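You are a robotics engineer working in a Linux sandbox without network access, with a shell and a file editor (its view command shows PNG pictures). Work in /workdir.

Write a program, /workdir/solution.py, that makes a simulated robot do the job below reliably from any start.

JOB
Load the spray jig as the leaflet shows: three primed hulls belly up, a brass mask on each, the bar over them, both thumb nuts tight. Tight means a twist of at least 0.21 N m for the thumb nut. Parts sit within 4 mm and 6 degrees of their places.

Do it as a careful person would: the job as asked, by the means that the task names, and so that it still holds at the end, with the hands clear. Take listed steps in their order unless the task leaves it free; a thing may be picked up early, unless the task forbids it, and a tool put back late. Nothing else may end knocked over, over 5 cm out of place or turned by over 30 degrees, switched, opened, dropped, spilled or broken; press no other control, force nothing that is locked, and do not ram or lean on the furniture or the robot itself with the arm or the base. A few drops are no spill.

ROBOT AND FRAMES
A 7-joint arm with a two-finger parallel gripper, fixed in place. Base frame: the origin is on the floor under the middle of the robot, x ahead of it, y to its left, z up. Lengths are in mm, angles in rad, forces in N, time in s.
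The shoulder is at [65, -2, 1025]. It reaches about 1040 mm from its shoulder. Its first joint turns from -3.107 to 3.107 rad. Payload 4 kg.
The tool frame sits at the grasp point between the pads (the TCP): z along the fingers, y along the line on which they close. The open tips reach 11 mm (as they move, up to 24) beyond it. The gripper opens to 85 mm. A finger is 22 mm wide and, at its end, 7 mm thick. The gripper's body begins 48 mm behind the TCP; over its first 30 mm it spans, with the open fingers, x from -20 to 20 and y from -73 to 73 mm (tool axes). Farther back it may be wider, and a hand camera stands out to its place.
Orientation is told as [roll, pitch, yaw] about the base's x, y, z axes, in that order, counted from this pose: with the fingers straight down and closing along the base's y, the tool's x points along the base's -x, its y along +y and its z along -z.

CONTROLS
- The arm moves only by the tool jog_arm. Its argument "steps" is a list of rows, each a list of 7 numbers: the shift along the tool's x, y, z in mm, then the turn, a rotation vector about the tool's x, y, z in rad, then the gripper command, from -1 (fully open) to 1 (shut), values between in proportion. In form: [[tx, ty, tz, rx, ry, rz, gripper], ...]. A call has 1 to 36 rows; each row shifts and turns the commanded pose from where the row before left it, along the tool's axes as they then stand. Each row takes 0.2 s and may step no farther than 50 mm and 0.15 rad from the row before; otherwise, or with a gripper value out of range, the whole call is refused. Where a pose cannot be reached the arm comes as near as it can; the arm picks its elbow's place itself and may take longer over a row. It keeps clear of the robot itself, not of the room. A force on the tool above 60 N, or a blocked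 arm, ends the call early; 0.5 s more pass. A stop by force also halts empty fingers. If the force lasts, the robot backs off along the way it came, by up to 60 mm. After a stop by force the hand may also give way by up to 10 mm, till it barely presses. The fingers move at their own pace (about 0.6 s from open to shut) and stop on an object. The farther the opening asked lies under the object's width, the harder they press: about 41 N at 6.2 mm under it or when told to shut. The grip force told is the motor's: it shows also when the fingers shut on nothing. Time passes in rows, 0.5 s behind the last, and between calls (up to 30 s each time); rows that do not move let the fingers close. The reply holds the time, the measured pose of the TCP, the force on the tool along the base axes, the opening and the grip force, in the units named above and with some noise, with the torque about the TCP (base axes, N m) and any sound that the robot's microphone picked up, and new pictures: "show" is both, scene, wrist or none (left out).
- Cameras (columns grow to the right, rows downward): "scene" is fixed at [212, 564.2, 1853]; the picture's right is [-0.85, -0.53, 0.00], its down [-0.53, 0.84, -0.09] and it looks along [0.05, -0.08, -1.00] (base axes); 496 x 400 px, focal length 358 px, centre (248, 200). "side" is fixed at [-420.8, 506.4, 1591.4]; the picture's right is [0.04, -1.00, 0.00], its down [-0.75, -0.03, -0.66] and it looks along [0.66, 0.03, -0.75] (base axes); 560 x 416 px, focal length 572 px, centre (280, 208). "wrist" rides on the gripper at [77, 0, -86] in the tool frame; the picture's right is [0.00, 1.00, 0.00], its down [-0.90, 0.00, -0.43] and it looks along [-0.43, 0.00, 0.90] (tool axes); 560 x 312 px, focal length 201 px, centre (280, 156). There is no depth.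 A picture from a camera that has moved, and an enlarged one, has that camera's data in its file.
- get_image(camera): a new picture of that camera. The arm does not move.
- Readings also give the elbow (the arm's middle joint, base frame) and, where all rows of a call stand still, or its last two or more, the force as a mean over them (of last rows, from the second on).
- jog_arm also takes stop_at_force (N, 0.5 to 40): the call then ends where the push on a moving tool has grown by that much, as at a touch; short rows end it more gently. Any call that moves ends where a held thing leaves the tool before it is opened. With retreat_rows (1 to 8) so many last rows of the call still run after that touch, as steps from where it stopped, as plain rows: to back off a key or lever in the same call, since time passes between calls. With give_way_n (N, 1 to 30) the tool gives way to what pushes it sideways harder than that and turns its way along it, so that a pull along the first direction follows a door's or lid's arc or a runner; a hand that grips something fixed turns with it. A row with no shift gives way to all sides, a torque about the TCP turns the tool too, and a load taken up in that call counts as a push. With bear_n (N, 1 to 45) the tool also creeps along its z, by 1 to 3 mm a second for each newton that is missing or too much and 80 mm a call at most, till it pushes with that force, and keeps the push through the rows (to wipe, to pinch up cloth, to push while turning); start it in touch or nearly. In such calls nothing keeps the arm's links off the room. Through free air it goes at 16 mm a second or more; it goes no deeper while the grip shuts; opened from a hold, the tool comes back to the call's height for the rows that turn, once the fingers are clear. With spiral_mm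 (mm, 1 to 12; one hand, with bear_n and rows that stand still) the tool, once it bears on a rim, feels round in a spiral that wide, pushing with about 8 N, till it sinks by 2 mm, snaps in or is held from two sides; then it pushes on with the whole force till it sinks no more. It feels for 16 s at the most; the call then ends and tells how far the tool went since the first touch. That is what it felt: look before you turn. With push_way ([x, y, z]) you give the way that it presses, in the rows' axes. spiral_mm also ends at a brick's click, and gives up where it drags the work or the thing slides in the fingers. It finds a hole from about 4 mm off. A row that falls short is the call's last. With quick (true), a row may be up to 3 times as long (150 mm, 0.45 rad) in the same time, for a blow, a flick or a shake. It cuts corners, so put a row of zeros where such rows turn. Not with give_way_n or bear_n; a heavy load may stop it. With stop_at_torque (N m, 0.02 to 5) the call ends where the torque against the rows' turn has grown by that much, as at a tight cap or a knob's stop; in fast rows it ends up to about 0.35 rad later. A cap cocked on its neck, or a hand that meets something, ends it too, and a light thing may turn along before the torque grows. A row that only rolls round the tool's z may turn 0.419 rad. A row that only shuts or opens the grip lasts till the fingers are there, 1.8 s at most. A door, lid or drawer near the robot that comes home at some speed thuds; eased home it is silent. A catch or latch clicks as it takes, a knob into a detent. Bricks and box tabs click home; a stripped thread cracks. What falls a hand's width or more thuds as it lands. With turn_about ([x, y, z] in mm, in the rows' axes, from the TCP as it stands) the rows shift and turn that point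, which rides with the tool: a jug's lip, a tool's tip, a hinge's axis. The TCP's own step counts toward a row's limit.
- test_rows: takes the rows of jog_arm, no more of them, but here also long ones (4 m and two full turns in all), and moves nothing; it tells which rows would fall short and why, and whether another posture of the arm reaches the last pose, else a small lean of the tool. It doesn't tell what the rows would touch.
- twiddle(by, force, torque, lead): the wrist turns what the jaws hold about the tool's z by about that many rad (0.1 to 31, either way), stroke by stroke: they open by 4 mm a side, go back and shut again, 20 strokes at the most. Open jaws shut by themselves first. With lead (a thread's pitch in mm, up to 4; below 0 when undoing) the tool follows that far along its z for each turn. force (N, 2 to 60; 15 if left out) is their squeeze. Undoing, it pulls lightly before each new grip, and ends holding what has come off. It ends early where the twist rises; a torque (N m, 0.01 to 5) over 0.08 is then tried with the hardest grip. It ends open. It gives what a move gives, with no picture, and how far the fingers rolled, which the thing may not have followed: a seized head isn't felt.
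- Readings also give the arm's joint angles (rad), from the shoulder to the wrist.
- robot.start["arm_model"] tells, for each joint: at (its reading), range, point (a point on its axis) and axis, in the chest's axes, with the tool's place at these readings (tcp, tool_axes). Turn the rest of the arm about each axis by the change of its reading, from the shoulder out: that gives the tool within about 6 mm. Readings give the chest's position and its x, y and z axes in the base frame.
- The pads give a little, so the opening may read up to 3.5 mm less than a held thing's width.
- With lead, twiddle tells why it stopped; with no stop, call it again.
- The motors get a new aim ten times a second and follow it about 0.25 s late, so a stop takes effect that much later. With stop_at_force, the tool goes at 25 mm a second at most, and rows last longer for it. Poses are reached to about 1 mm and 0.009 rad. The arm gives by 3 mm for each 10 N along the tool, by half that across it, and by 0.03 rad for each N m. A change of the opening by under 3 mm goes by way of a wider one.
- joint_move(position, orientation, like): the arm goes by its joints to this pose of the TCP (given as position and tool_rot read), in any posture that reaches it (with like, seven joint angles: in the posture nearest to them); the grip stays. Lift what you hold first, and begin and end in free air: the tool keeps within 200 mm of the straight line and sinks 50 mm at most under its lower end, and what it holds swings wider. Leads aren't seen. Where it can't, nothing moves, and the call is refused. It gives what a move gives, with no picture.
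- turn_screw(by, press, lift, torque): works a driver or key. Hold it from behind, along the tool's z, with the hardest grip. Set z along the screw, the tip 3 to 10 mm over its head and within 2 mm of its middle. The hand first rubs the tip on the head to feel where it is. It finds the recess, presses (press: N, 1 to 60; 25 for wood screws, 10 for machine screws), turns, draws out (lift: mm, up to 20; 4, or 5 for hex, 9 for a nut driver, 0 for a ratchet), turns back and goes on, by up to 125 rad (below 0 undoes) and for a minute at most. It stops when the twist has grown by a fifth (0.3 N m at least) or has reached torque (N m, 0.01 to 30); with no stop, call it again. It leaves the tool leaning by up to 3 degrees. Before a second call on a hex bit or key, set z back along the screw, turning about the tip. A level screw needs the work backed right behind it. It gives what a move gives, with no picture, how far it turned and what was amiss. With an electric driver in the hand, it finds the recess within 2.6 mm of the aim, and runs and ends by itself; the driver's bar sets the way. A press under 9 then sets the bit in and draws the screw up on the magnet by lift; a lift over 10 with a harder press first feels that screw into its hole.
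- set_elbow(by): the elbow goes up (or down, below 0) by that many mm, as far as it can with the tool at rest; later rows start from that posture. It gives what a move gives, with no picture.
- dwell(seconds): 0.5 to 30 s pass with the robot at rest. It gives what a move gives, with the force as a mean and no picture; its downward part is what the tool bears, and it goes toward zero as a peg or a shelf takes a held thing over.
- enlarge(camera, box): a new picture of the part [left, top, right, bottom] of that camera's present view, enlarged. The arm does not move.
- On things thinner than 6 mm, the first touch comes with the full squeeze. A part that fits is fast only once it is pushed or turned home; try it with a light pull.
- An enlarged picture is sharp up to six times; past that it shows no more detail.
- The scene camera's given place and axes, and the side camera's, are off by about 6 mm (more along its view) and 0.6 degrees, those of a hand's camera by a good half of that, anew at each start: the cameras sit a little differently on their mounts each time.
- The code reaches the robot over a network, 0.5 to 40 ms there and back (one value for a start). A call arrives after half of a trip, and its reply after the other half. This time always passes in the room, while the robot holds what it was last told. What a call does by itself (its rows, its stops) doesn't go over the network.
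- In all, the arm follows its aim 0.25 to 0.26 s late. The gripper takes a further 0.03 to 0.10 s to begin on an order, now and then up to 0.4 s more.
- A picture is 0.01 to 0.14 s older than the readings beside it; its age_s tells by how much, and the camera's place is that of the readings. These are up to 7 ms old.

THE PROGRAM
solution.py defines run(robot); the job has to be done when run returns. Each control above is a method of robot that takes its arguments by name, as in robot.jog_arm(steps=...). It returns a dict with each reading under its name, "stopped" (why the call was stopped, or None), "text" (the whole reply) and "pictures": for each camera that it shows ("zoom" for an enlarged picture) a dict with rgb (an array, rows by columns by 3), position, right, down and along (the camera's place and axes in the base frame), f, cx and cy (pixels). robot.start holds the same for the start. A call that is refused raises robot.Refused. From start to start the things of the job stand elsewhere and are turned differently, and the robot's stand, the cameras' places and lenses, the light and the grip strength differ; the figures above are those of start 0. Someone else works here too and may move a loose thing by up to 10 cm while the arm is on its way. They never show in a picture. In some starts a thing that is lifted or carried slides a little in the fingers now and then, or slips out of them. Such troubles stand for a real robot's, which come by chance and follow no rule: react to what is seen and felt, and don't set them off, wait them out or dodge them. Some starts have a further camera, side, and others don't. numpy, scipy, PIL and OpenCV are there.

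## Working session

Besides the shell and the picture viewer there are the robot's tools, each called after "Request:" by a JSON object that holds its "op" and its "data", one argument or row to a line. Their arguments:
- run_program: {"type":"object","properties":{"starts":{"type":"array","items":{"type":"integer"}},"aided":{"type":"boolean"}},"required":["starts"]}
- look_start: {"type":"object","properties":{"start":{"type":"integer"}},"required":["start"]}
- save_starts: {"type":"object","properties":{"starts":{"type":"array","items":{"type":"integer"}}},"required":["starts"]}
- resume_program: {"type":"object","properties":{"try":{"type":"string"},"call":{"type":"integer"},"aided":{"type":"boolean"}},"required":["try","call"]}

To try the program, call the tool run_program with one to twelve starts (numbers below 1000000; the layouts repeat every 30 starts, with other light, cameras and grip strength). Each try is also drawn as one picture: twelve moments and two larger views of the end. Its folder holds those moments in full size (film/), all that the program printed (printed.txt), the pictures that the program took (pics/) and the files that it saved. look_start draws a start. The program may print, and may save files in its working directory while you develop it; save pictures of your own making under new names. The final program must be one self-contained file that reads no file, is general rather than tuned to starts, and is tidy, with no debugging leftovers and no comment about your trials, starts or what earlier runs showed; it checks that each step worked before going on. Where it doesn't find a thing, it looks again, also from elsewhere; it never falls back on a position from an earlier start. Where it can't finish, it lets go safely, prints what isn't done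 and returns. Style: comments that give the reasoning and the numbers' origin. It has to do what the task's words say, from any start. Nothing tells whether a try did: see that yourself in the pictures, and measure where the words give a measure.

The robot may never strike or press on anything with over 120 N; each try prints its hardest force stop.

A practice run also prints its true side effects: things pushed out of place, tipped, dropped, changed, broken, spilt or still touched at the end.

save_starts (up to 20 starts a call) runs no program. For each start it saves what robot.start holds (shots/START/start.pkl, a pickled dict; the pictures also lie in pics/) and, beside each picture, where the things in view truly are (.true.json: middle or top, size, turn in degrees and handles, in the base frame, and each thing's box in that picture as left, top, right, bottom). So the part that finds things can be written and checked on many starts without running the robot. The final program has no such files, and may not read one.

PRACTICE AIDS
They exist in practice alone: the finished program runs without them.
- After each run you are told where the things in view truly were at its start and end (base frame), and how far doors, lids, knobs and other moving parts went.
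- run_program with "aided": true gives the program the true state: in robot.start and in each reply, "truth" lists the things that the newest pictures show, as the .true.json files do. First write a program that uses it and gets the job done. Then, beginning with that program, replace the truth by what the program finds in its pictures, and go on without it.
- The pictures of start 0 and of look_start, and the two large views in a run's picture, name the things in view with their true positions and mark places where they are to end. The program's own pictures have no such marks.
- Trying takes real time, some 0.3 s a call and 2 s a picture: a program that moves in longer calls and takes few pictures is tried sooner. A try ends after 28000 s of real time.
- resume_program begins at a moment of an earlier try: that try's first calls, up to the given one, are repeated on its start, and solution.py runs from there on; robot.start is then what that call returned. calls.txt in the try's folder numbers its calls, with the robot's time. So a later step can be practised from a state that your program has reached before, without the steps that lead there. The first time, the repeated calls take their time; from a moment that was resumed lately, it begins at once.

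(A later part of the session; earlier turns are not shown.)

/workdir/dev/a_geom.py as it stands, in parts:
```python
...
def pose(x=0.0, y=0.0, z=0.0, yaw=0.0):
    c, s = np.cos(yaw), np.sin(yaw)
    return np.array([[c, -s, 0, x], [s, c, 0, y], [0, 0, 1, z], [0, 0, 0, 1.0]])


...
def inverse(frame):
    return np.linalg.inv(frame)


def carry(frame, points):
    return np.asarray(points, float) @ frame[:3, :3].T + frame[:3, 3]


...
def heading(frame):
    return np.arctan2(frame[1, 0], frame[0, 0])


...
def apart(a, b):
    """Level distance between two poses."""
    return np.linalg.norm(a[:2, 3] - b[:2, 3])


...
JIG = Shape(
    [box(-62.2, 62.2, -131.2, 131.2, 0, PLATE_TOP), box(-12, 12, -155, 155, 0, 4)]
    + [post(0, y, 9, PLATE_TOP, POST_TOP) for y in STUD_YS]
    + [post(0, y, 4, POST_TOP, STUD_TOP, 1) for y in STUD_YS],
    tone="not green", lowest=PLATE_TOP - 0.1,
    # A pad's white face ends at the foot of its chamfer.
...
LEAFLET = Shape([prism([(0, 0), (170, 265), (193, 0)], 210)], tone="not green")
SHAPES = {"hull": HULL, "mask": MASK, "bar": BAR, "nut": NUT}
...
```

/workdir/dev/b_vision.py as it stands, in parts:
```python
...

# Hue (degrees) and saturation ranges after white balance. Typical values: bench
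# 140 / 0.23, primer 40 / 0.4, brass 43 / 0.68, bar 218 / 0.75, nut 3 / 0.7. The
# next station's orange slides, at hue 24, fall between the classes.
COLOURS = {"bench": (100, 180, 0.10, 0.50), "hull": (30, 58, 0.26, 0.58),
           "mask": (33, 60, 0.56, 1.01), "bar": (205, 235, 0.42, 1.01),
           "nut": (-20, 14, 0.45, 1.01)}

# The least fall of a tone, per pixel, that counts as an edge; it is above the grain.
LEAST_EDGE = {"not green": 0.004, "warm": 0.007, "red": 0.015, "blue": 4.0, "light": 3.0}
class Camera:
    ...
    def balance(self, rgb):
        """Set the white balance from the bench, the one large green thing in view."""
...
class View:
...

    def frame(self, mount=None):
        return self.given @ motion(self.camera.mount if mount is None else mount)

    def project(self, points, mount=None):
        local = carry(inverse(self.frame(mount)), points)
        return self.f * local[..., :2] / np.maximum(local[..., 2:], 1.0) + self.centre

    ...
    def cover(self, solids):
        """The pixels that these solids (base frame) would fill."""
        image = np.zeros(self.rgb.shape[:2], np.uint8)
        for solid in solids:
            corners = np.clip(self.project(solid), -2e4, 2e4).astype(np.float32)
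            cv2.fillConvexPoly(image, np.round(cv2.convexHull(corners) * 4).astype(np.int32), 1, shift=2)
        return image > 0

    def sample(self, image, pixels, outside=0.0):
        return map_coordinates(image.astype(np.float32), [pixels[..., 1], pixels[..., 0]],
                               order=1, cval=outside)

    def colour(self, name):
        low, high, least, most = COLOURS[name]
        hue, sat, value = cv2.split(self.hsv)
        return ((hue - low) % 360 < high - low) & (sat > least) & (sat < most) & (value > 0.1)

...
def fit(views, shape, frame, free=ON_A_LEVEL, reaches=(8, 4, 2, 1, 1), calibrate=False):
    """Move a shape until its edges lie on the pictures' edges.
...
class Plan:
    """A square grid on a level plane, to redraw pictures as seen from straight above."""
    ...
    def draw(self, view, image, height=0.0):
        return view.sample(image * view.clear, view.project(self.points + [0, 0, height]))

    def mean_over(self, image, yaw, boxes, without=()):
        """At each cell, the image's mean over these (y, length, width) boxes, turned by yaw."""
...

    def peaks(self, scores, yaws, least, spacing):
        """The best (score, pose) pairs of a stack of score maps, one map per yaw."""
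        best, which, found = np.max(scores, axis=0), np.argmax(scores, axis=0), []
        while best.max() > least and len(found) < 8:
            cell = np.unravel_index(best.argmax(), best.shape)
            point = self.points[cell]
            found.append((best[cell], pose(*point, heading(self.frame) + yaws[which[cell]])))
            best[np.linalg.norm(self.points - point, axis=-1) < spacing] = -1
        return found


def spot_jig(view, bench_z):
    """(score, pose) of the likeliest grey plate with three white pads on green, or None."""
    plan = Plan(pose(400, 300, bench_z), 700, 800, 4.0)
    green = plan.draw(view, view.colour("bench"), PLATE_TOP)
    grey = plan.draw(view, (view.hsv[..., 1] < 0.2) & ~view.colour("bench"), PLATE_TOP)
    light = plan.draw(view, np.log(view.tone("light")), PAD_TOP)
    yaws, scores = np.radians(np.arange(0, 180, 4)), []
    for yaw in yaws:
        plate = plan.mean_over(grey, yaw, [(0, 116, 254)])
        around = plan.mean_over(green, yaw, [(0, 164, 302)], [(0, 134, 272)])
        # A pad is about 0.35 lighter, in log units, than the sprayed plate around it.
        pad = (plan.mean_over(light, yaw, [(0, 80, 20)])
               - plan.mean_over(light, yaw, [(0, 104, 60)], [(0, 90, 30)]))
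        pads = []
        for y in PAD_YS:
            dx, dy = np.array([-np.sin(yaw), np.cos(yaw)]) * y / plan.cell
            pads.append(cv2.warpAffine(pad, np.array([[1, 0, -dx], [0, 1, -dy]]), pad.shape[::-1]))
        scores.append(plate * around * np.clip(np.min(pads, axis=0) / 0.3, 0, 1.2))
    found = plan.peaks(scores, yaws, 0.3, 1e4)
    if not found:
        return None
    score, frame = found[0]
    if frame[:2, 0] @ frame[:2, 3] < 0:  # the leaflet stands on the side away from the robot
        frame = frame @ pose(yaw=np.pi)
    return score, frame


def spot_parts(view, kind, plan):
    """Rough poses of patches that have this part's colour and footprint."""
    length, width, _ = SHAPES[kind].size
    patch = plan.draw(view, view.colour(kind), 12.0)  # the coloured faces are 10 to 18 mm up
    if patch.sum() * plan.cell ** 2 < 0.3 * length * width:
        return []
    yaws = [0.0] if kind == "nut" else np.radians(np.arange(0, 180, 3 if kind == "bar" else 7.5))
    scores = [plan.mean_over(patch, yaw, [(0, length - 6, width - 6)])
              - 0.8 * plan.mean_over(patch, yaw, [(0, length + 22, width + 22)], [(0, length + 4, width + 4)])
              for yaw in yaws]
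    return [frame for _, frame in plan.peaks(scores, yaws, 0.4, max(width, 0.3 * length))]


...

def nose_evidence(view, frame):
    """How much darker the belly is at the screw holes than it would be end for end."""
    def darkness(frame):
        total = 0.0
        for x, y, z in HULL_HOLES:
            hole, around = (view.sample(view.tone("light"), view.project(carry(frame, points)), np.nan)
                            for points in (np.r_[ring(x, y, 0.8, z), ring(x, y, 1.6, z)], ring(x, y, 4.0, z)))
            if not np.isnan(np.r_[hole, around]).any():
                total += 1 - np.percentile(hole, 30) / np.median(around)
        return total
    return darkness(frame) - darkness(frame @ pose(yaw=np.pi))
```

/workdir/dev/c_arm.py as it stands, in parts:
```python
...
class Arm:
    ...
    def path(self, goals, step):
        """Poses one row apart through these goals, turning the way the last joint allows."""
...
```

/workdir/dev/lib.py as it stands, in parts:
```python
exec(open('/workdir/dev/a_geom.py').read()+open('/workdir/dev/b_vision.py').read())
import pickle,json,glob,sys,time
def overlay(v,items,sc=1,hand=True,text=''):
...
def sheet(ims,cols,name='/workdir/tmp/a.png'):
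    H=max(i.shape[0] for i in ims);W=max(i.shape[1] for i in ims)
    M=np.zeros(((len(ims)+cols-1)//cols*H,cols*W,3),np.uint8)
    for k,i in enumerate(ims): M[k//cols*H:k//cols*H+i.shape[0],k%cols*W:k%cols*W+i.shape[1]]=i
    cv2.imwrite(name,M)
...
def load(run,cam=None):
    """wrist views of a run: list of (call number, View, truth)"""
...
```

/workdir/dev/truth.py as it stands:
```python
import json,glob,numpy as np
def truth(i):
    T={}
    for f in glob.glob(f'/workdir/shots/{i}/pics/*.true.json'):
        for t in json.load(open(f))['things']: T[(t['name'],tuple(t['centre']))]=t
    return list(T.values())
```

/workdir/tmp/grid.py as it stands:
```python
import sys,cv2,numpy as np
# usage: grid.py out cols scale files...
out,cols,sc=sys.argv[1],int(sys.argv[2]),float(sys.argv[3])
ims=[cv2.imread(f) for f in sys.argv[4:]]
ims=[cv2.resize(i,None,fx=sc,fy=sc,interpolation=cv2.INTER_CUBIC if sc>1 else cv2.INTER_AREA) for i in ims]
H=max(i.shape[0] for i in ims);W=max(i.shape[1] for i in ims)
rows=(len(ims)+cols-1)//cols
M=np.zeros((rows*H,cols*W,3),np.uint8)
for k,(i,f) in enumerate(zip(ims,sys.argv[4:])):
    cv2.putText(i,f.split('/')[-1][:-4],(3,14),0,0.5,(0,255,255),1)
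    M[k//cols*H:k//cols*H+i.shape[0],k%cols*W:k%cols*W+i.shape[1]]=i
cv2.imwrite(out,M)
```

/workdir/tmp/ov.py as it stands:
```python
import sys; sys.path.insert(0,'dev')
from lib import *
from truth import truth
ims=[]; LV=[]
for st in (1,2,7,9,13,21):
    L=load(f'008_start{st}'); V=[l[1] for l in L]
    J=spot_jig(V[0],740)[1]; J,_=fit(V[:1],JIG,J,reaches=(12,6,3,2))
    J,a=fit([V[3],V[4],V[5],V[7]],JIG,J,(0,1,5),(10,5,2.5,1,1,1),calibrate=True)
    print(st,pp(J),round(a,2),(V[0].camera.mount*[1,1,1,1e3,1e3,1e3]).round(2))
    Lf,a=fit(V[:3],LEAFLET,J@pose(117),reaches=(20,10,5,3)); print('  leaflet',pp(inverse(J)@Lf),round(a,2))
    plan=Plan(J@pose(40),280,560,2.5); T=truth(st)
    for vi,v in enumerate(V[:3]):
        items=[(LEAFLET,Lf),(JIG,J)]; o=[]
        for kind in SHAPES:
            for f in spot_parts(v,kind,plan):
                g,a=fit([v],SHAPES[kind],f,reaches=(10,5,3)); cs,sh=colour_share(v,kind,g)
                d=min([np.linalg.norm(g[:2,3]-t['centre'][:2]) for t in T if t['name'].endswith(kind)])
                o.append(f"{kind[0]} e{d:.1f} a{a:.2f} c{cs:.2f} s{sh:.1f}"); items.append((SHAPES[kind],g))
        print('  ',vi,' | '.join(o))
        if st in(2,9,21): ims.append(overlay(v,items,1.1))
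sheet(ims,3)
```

View /workdir/start0/pics/000_side.png

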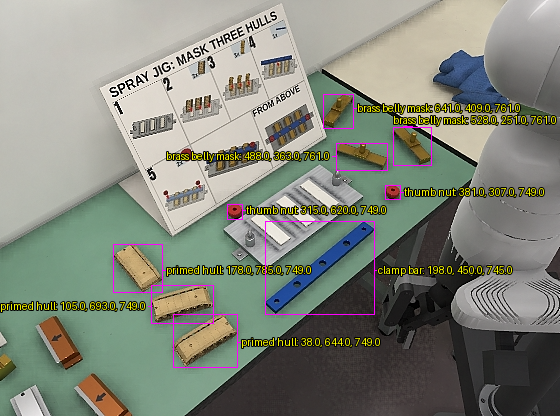

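```bash
cd /workdir && nproc && python3 tmp/ov.py 2>&1 | cut -c1-260 | head -14; cat shots/0/pics/000_scene.true.json | head -c 1500
```

```text
2
1 (629.5,129.8,740.0 yaw 0.1 tilt 0.0) 0.94 [-0.93  0.53 -9.57 -4.09  1.31  1.37]
  leaflet (116.7,15.5,0.0 yaw -0.4 tilt 0.0) 0.64
   0 h e2.3 a0.98 c0.91 s1.0 | h e1.9 a0.94 c0.90 s1.0 | h e1.6 a0.69 c0.82 s1.0 | h e32.2 a0.48 c0.65 s1.0 | h e28.0 a0.55 c0.68 s1.0 | h e52.5 a0.34 c0.45 s1.0 | h e43.7 a0.42 c0.51 s1.0 | h e40.8 a0.45 c0.52 s1.0 | m e1.7 a0.95 c0.71 s1.0 | m e1.9 a0.98 c0.
   1 h e1.2 a1.00 c0.92 s1.0 | h e1.4 a0.93 c0.89 s1.0 | h e1.1 a0.90 c0.91 s1.0 | h e34.8 a0.38 c0.60 s1.0 | h e37.9 a0.45 c0.55 s1.0 | h e45.6 a0.43 c0.51 s1.0 | h e46.1 a0.42 c0.50 s0.9 | h e48.6 a0.35 c0.46 s1.0 | b e1.4 a1.00 c0.85 s0.9 | b e68.6 a0.65 c0
   2 m e1.5 a1.00 c0.71 s1.0 | m e1.1 a0.96 c0.66 s1.0 | m e1.7 a1.00 c0.65 s1.0 | m e42.0 a0.76 c0.49 s0.9 | m e37.7 a0.60 c0.45 s1.0 | m e40.2 a0.56 c0.48 s1.0 | m e39.6 a0.62 c0.45 s1.0 | m e39.0 a0.58 c0.44 s1.0 | b e49.7 a0.61 c0.69 s1.0 | b e51.3 a0.57 c
2 (565.9,184.2,740.0 yaw 44.9 tilt 0.0) 0.97 [ 0.55  1.   -1.41  0.73 -3.27 -1.83]
  leaflet (118.3,-0.0,0.0 yaw 0.0 tilt 0.0) 0.62
   0 h e1.2 a0.86 c0.82 s1.0 | h e2.3 a0.98 c0.85 s1.0 | h e2.4 a1.00 c0.86 s0.5 | h e530.4 a0.25 c0.41 s1.0 | h e24.9 a0.47 c0.64 s1.0 | h e40.3 a0.41 c0.49 s1.0 | m e0.9 a0.92 c0.46 s1.0 | m e50.3 a0.53 c0.36 s1.0 | m e21.0 a0.67 c0.37 s1.0 | b e1.8 a1.00 c0
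   1 h e1.0 a1.00 c0.90 s1.0 | h e0.7 a1.00 c0.89 s1.0 | h e1.2 a1.00 c0.90 s0.4 | h e26.9 a0.52 c0.66 s1.0 | h e42.4 a0.40 c0.49 s0.8 | h e39.4 a0.39 c0.54 s1.0 | h e37.1 a0.41 c0.55 s1.0 | h e35.2 a0.48 c0.63 s1.0 | b e1.6 a1.00 c0.87 s0.8 | b e65.9 a0.59 c0
   2 h e524.9 a0.48 c0.46 s1.0 | h e601.3 a0.45 c0.41 s1.0 | m e35.9 a0.59 c0.41 s0.8 | m e2.9 a1.00 c0.72 s0.3 | b e2.5 a0.94 c0.83 s1.0 | b e67.9 a0.75 c0.76 s0.8 | b e68.1 a0.75 c0.79 s0.8 | n e0.3 a1.00 c0.76 s1.0
7 (389.6,502.6,740.0 yaw 45.0 tilt 0.0) 0.95 [-0.57 -1.45 -2.89 -1.33  2.43  5.03]
  leaflet (119.1,-1.4,0.0 yaw -0.1 tilt 0.0) 0.62
   0 h e1.8 a0.86 c0.87 s1.0 | h e0.9 a0.92 c0.87 s1.0 | h e1.3 a0.78 c0.72 s0.9 | h e7.5 a0.67 c0.84 s1.0 | h e437.1 a0.33 c0.32 s1.0 | h e36.9 a0.49 c0.57 s1.0 | h e12.2 a0.60 c0.79 s1.0 | h e29.3 a0.56 c0.67 s0.9 | m e1.1 a0.94 c0.68 s1.0 | m e2.3 a0.97 c0.
   1 h e2.1 a1.00 c0.93 s1.0 | h e0.3 a1.00 c0.91 s1.0 | h e2.7 a1.00 c0.94 s0.8 | h e20.8 a0.57 c0.73 s1.0 | h e43.7 a0.43 c0.53 s1.0 | h e39.5 a0.41 c0.55 s1.0 | h e16.7 a0.61 c0.79 s1.0 | h e47.7 a0.58 c0.75 s0.6 | m e2.4 a0.85 c0.67 s1.0 | m e30.7 a0.57 c0
{"time_s": 0.0, "things": [{"name": "primed hull", "centre": [38.0, 644.0, 749.0], "size": [100.0, 41.0, 18.0], "yaw": 128.0, "tilt": 0, "foot_top_z": [740.0, 758.0], "box": [271, 266, 288, 300]}, {"name": "brass belly mask", "centre": [641.0, 409.0, 761.0], "size": [107.0, 27.0, 43.0], "yaw": 154.0, "tilt": 0, "foot_top_z": [740.0, 783.0], "box": [143, 97, 168, 131]}, {"name": "primed hull", "centre": [105.0, 693.0, 749.0], "size": [100.0, 41.0, 18.0], "yaw": -68.0, "tilt": 0, "foot_top_z": [740.0, 758.0], "box": [242, 267, 261, 303]}, {"name": "brass belly mask", "centre": [488.0, 363.0, 761.0], "size": [107.0, 27.0, 43.0], "yaw": 66.0, "tilt": 0, "foot_top_z":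 [740.0, 783.0], "box": [188, 114, 221, 140]}, {"name": "primed hull", "centre": [178.0, 785.0, 749.0], "size": [100.0, 41.0, 18.0], "yaw": -137.0, "tilt": 0, "foot_top_z": [740.0, 758.0], "box": [197, 288, 233, 308]}, {"name": "brass belly mask", "centre": [528.0, 251.0, 761.0], "size": [107.0, 27.0, 43.0], "yaw": 27.0, "tilt": 0, "foot_top_z": [740.0, 783.0], "box": [196, 85, 231, 98]}, {"name": "clamp bar", "centre": [198.0, 450.0, 745.0], "size": [262.0, 26.0, 10.0], "yaw": 137.0, "tilt": 0, "foot_top_z": [740.0, 750.0], "box": [254, 159, 283, 243]}, {"name": "thumb nut", "centre": [315.0, 620.0, 749.0], "size": [28.0, 28.0, 18.0], "yaw": 25.0, "tilt": 0, "foot_top_z": [740.0, 758.0], "box": [201, 223, 211, 232]}, {"name": "thumb nut", "centre": [381.0, 307.0, 749.0], "size": [28.0, 28.0, 18.0], "yaw": -48.0, "til
```

```bash
cd /workdir && cat > tmp/tab.py <<'E'
import sys; sys.path.insert(0,'dev')
from lib import *
from truth import truth
Js=pickle.load(open('tmp/jigs.pkl','rb'))
print(type(Js), list(Js.items())[:1] if isinstance(Js,dict) else Js[:1])
names=set()
for i in range(30):
    for t in truth(i): names.add(t['name'])
print(names)
E
python3 tmp/tab.py; ls shots/3/pics; python3 tmp/grid.py tmp/a.png 3 1.0 shots/{1,4,7,15,19,27}/pics/000_scene.png
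```

```text
<class 'dict'> [(0, array([[ 7.1933980e-01, -6.9465837e-01,  0.0000000e+00,  3.1200000e+02],
       [ 6.9465837e-01,  7.1933980e-01,  0.0000000e+00,  5.0800000e+02],
       [ 0.0000000e+00,  0.0000000e+00,  1.0000000e+00,  7.4000000e+02],
       [ 0.0000000e+00,  0.0000000e+00,  0.0000000e+00,  1.0000000e+00]]))]
{'clamp bar', 'brass belly mask', 'thumb nut', 'brass gate block', 'mould bolster', 'primed hull', 'spray jig leaflet', 'hull core insert', 'side slide'}
000_scene.json
000_scene.png
000_scene.true.json
000_side.json
000_side.png
000_side.true.json
000_wrist.json
000_wrist.png
000_wrist.true.json
```

View /workdir/tmp/a.png

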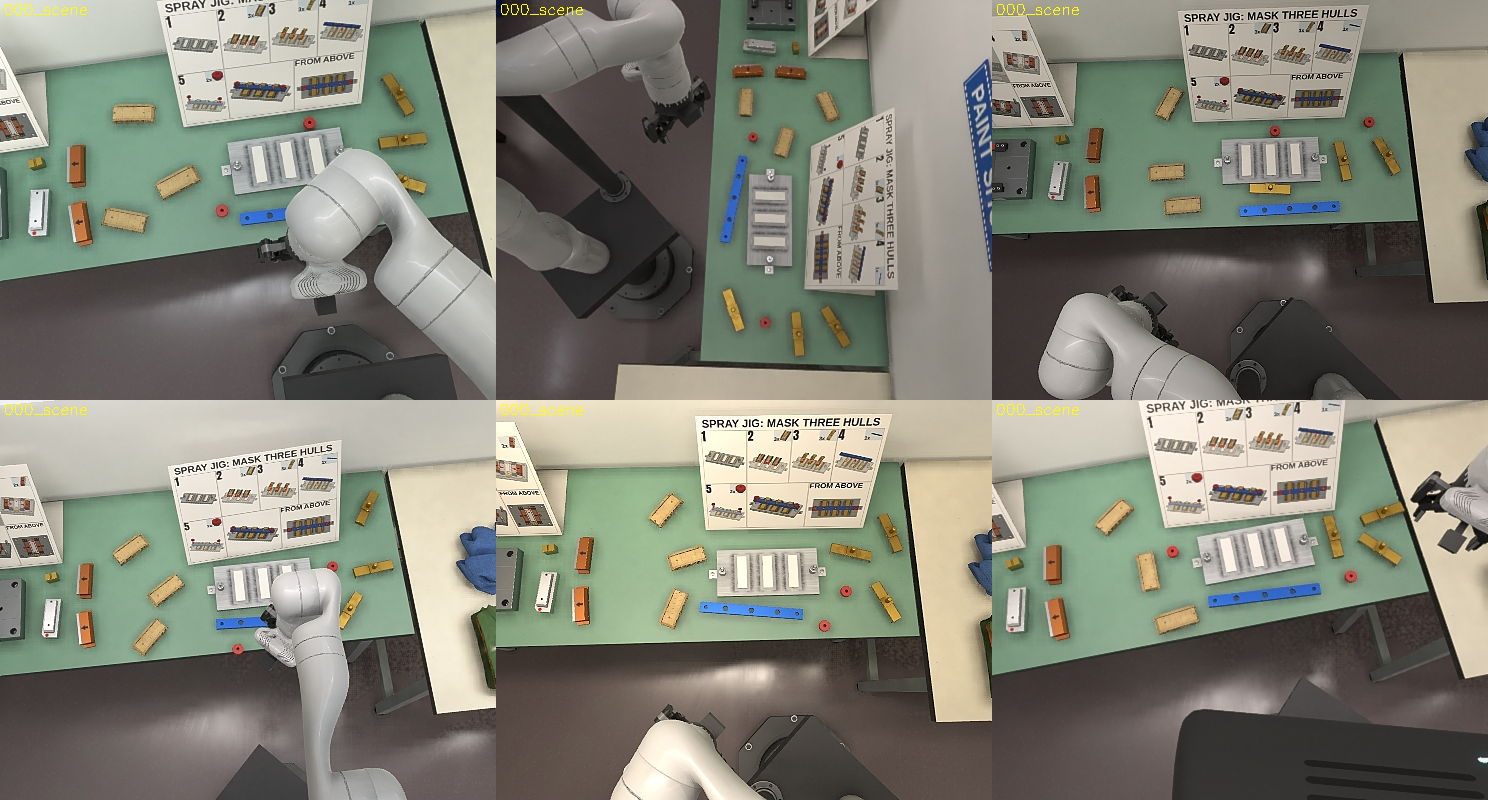

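```bash
cd /workdir && cat > tmp/post.py <<'E'
import sys; sys.path.insert(0,'dev')
from lib import *
from truth import truth
start,calls=pickle.load(open('runs/008_start2/log.pkl','rb'))
print({k:(np.round(v,2).tolist()) for k,v in start['arm_model'].items() if k in('range','point','tcp')})
for st in (2,7):
  start,calls=pickle.load(open(f'runs/008_start{st}/log.pkl','rb'))
  for n,a,r in calls:
    if n=='jog_arm': print(np.round(r['position']),np.round(r['tool_rot'],2),np.round(r['joint angles'],2))
print([ (t['centre'],t['size'],t['yaw']) for t in truth(0) if 'leaflet' in t['name']])
print(calls[-2][2]['text'])
E
python3 tmp/post.py
```

```text
{'range': [[-3.05, 3.05], [-2.2, 2.2], [-3.05, 3.05], [0.03, 2.53], [-3.05, 3.05], [-2.04, 2.04], [-3.05, 3.05]], 'point': [[60.0, 0.0, -128.4], [63.4, -4.2, 0.0], [115.8, 29.6, 201.0], [159.8, 72.9, 402.2], [292.7, 213.6, 324.7], [362.5, 282.8, 285.2], [362.4, 283.0, 117.7]], 'tcp': [362.4, 283.0, -24.3]}
[ 362.  283. 1000.] [0. 0. 0.] [ 0.68  0.3  -0.1   1.66  0.03  1.19  2.36]
[ 520.  151. 1041.] [-0.    0.3  -2.37] [ 0.51  0.26  0.39  1.64 -0.32  1.03  0.75]
[334. 376. 981.] [ 0.    0.3  -2.36] [ 1.18  0.24  0.25  1.85 -0.02  0.76 -0.15]
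[742. -34. 981.] [-0.    0.3  -2.36] [-0.05  0.84  0.3   0.84 -0.49  1.35  1.1 ]
[609. 143. 825.] [-0.    0.    2.22] [ 0.64  0.92  0.76  1.38 -0.66  1.1  -0.71]
[549. 167. 865.] [ 0.    0.   -2.36] [ 0.55  0.68  0.37  1.53 -0.28  0.98  0.68]
[524. 228. 824.] [ 0.   -0.   -0.66] [ 0.39  0.73 -0.11  1.56  0.1   0.86  1.95]
[559. 178. 835.] [ 0.    0.65 -2.36] [-0.45  0.81 -0.84  2.09 -0.99 -0.18  1.76]
[545. 164. 820.] [ 0.    0.01 -2.36] [ 0.68  0.78  0.59  1.61 -0.51  0.91  0.88]
[545. 163. 819.] [ 0.    0.01 -2.36] [ 0.67  0.78  0.58  1.61 -0.51  0.91  0.88]
[566. 186. 795.] [ 0.    0.   -2.36] [ 0.67  0.86  0.56  1.51 -0.53  0.92  0.84]
[566. 186. 781.] [ 0.    0.   -2.36] [ 0.66  0.88  0.55  1.52 -0.54  0.89  0.85]
[566. 185. 840.] [ 0.    0.   -2.36] [ 0.68  0.79  0.58  1.48 -0.48  1.01  0.8 ]
[ -61.  420. 1009.] [0. 0. 0.] [ 1.55  0.37 -0.42  1.56  0.16  1.25  1.14]
[ 349.  454. 1041.] [ 0.    0.3  -2.37] [ 1.19  0.35  0.2   1.49  0.    1.02 -0.24]
[155. 692. 979.] [ 0.    0.3  -2.35] [ 1.6   0.84  0.21  0.83  0.04  1.25 -0.7 ]
[568. 282. 981.] [ 0.    0.3  -2.35] [ 0.52  0.5   0.1   1.46 -0.19  0.91  0.46]
[432. 461. 826.] [-0.    0.01  2.23] [ 1.16  0.91  0.54  1.25 -0.46  1.1  -1.5 ]
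[371. 483. 865.] [ 0.    0.   -2.35] [ 1.07  0.78  0.13  1.28 -0.1   1.08 -0.13]
[346. 544. 824.] [ 0.   -0.   -0.66] [ 0.97  0.94 -0.26  1.12  0.23  1.1   1.26]
[382. 495. 835.] [-0.01  0.65 -2.36] [ 1.22  0.66  0.19  1.99 -0.5  -0.14  0.2 ]
[367. 481. 819.] [-0.    0.   -2.35] [ 1.14  0.84  0.25  1.35 -0.22  0.97 -0.05]
[367. 481. 818.] [-0.    0.   -2.35] [ 1.13  0.84  0.25  1.35 -0.23  0.97 -0.04]
[389. 502. 794.] [ 0.    0.   -2.35] [ 1.11  0.94  0.24  1.23 -0.23  1.   -0.04]
[390. 503. 781.] [ 0.    0.   -2.35] [ 1.1   0.96  0.24  1.23 -0.23  0.98 -0.04]
[389. 502. 838.] [ 0.    0.   -2.35] [ 1.11  0.88  0.24  1.2  -0.21  1.09 -0.06]
[]
t: 43.6
position: [389.9, 502.8, 781.0]
tool_rot: [0.0, 0.002, -2.351]
ft_force: [0.0, -0.2, 0.0]
mean force: [-0.1, -0.06, 0.16]
torque: [0.02, 0.0, -0.02]
width: 0.1
grip_force: 29.4
joint angles: [1.105, 0.955, 0.237, 1.232, -0.234, 0.979, -0.044]
elbow: [220.0, 307.6, 1266.9]
chest position: [0.0, -0.0, 1024.6]
chest axes: [[1.0, 0.0, 0.0], [0.0, 1.0, 0.0], [0.0, 0.0, 1.0]]
```

```bash
cd /workdir && python3 - <<'E'
import re
p='dev/b_vision.py'; s=open(p).read()
s=s.replace('''# Hue (degrees) and saturation ranges after white balance. Typical values: bench
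# 140 / 0.23, primer 40 / 0.4, brass 43 / 0.68, bar 218 / 0.75, nut 3 / 0.7. The
# next station's orange slides, at hue 24, fall between the classes.
COLOURS = {"bench": (100, 180, 0.10, 0.50), "hull": (30, 58, 0.26, 0.58),
           "mask": (33, 60, 0.56, 1.01), "bar": (205, 235, 0.42, 1.01),
           "nut": (-20, 14, 0.45, 1.01)}
''','''# Hue (degrees) and saturation ranges after white balance. Typical values: bench
# 140 / 0.23, primer 40 / 0.4, brass 43 / 0.68, bar 218 / 0.75, nut 3 / 0.7. Brass
# that mirrors a lamp is as pale as primer, so only their shapes tell them apart.
# The next station's orange slides, at hue 24, fall between the classes.
COLOURS = {"bench": (100, 180, 0.10, 0.50), "hull": (30, 64, 0.26, 1.01),
           "mask": (30, 64, 0.26, 1.01), "bar": (205, 235, 0.42, 1.01),
           "nut": (-20, 14, 0.45, 1.01)}
''')
old=s[s.index('def spot_parts'):s.index('def nose_evidence')]
new='''def spot_part(view, kind, plan):
    """Rough poses of patches that have this part's colour and footprint, best first."""
    length, width, _ = SHAPES[kind].size
    patch = plan.draw(view, view.colour(kind), 12.0)  # the coloured faces are 10 to 18 mm up
    if patch.sum() * plan.cell ** 2 < 0.3 * length * width:
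        return []
    yaws = [0.0] if kind == "nut" else np.radians(np.arange(0, 180, 3 if kind == "bar" else 7.5))
    scores = [plan.mean_over(patch, yaw, [(0, length - 6, width - 6)])
              - 0.8 * plan.mean_over(patch, yaw, [(0, length + 22, width + 22)], [(0, length + 4, width + 4)])
              for yaw in yaws]
    return [frame for _, frame in plan.peaks(scores, yaws, 0.4, width, length)]


def likeness(view, kind, frame, agreement):
    """0 to 1: how well edges and colour bear out a fitted part; 0 if little of it shows."""
    shape = SHAPES[kind]
    if view.sample(view.clear, view.project(carry(frame, shape.skin))).mean() < 0.55:
        return 0.0
    inside = view.cover([carry(frame, solid) for solid in shape.solids]) & view.clear
    return agreement * min(1.0, view.colour(kind)[inside].mean() / 0.7)


class Part:
    """A part of the job; `sureness` is its likeness in the picture it was measured in."""

    def __init__(self, kind, frame, sureness=1.0):
        self.kind, self.frame, self.sureness = kind, frame, sureness
        self.shape = SHAPES[kind]

    def skin(self):
        return carry(self.frame, self.shape.skin)

    def solids(self):
        return [carry(self.frame, solid) for solid in self.shape.solids]

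    def overlaps(self, other):
        """Whether the two claim the same ground: one holds the other's middle line."""
        for a, b in ((self, other), (other, self)):
            line = np.outer(np.linspace(-0.45, 0.45, 9), [a.shape.size[0], 0, 0])
            local = carry(inverse(b.frame) @ a.frame, line)
            if (np.abs(local[:, :2]) < b.shape.size[:2] / 2).all(axis=1).any():
                return True
        return False


LIKELY = 0.6  # a part in its true pose has a likeness over 0.7, a wrong guess under 0.55


def find_parts(view, plan):
    """The parts that this view shows standing on the plan's level, surest first."""
    guesses = []
    for kind, shape in SHAPES.items():
        for rough in spot_part(view, kind, plan):
            frame, agreement = fit([view], shape, rough, reaches=(10, 5, 3))
            guesses.append(Part(kind, frame, likeness(view, kind, frame, agreement)))
    parts = []
    for guess in sorted(guesses, key=lambda part: -part.sureness):
        if guess.sureness > LIKELY and not any(guess.overlaps(part) for part in parts):
            parts.append(guess)
    return parts


'''
s=s.replace(old,new)
old=s[s.index('    def peaks('):s.index('def spot_jig')]
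new='''    def peaks(self, scores, yaws, least, width, length):
        """The best (score, pose) pairs of a stack of score maps, one map per yaw.

        No two lie within a footprint of this width and length of each other.
        """
        best, which, found = np.max(scores, axis=0), np.argmax(scores, axis=0), []
        while best.max() > least and len(found) < 10:
            cell = np.unravel_index(best.argmax(), best.shape)
            frame = pose(*self.points[cell], heading(self.frame) + yaws[which[cell]])
            found.append((best[cell], frame))
            local = np.abs(carry(inverse(frame), self.points))
            best[(local[..., 0] < 0.7 * length) & (local[..., 1] < 0.8 * width)] = -1
        return found


'''
s=s.replace(old,new).replace("plan.peaks(scores, yaws, 0.3, 1e4)","plan.peaks(scores, yaws, 0.3, 1e4, 1e4)")
s=s.replace('''    def frame(self, mount=None):''','''    def hide(self, solids):
        """Leave out of all measuring the pixels that these solids fill."""
        self.clear &= ~self.cover(solids)

    def frame(self, mount=None):''')
open(p,'w').write(s)
E
cat > tmp/ov.py <<'E'
import sys; sys.path.insert(0,'dev')
import lib
from lib import *
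from truth import truth
lib.LIKELY=0.3
ims=[]; LV=[]
for st in (1,2,7,9,13,21):
    L=load(f'008_start{st}'); V=[l[1] for l in L]
    J=spot_jig(V[0],740)[1]; J,_=fit(V[:1],JIG,J,reaches=(12,6,3,2))
    J,a=fit([V[3],V[4],V[5],V[7]],JIG,J,(0,1,5),(10,5,2.5,1,1,1),calibrate=True)
    Lf,a=fit(V[:3],LEAFLET,J@pose(117),reaches=(20,10,5,3))
    plan=Plan(J@pose(40),280,560,2.5); T=truth(st)
    for vi,v in enumerate(V[:3]):
        items=[(LEAFLET,Lf),(JIG,J)]; o=[]; t0=time.time()
        v.hide([carry(Lf,LEAFLET.solids[0])])
        for p in find_parts(v,plan):
                d=min([np.linalg.norm(p.frame[:2,3]-t['centre'][:2]) for t in T if t['name'].endswith(p.kind)])
                o.append(f"{p.kind[0]}{d:.0f}:{p.sureness:.2f}"); items.append((p.shape,p.frame))
        print(st,vi,' '.join(o),f'{time.time()-t0:.1f}s')
        if st in(2,9,21): ims.append(overlay(v,items,1.0))
sheet(ims,3)
E
python3 tmp/ov.py
```

```text
1 0 m2:1.00 b1:1.00 n2:1.00 n2:1.00 h2:0.98 m2:0.98 m2:0.95 h2:0.94 h2:0.71 4.3s
1 1 h1:1.00 b1:1.00 n1:1.00 h1:0.93 h1:0.90 3.5s
1 2 m2:1.00 m2:1.00 n1:1.00 n2:1.00 m1:0.97 b50:0.60 3.4s
2 0 b2:1.00 n2:1.00 n0:0.99 h2:0.98 m1:0.96 m1:0.92 h1:0.86 m576:0.38 4.6s
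2 1 h1:1.00 h1:1.00 b2:1.00 n1:1.00 3.4s
2 2 m1:1.00 n0:1.00 m1:0.94 b3:0.94 3.4s
7 0 b2:1.00 n2:1.00 n2:1.00 h1:0.98 m2:0.97 m1:0.96 m1:0.94 h1:0.92 h2:0.86 4.5s
7 1 h2:1.00 h0:1.00 h3:1.00 n2:1.00 b2:0.99 m2:0.85 4.2s
7 2 b4:1.00 n2:1.00 n2:1.00 m2:0.95 m3:0.94 m4:0.82 4.1s
9 0 h4:1.00 h2:1.00 n2:1.00 n2:1.00 b2:0.98 m1:0.95 m1:0.92 h3:0.79 3.9s
9 1 h2:1.00 h1:1.00 n1:1.00 h2:0.97 b65:0.43 3.2s
9 2 m2:0.97 n2:0.95 m1:0.87 b2:0.87 2.7s
13 0 m2:1.00 b1:1.00 n1:1.00 m2:0.93 h1:0.92 m2:0.79 h1:0.75 h1:0.62 4.4s
13 1 h0:1.00 b2:1.00 n1:1.00 h0:0.98 h2:0.94 3.4s
13 2 n2:1.00 m1:0.99 n0:0.95 m1:0.91 m1:0.90 b18:0.66 3.2s
21 0 m3:1.00 b0:1.00 n2:1.00 n3:1.00 m3:0.99 h2:0.93 h2:0.82 m4:0.78 h3:0.52 4.2s
21 1 n0:1.00 b3:0.99 h0:0.99 h2:0.96 h0:0.77 3.9s
21 2 b3:1.00 n1:1.00 m1:0.99 m1:0.96 m3:0.80 3.5s
```

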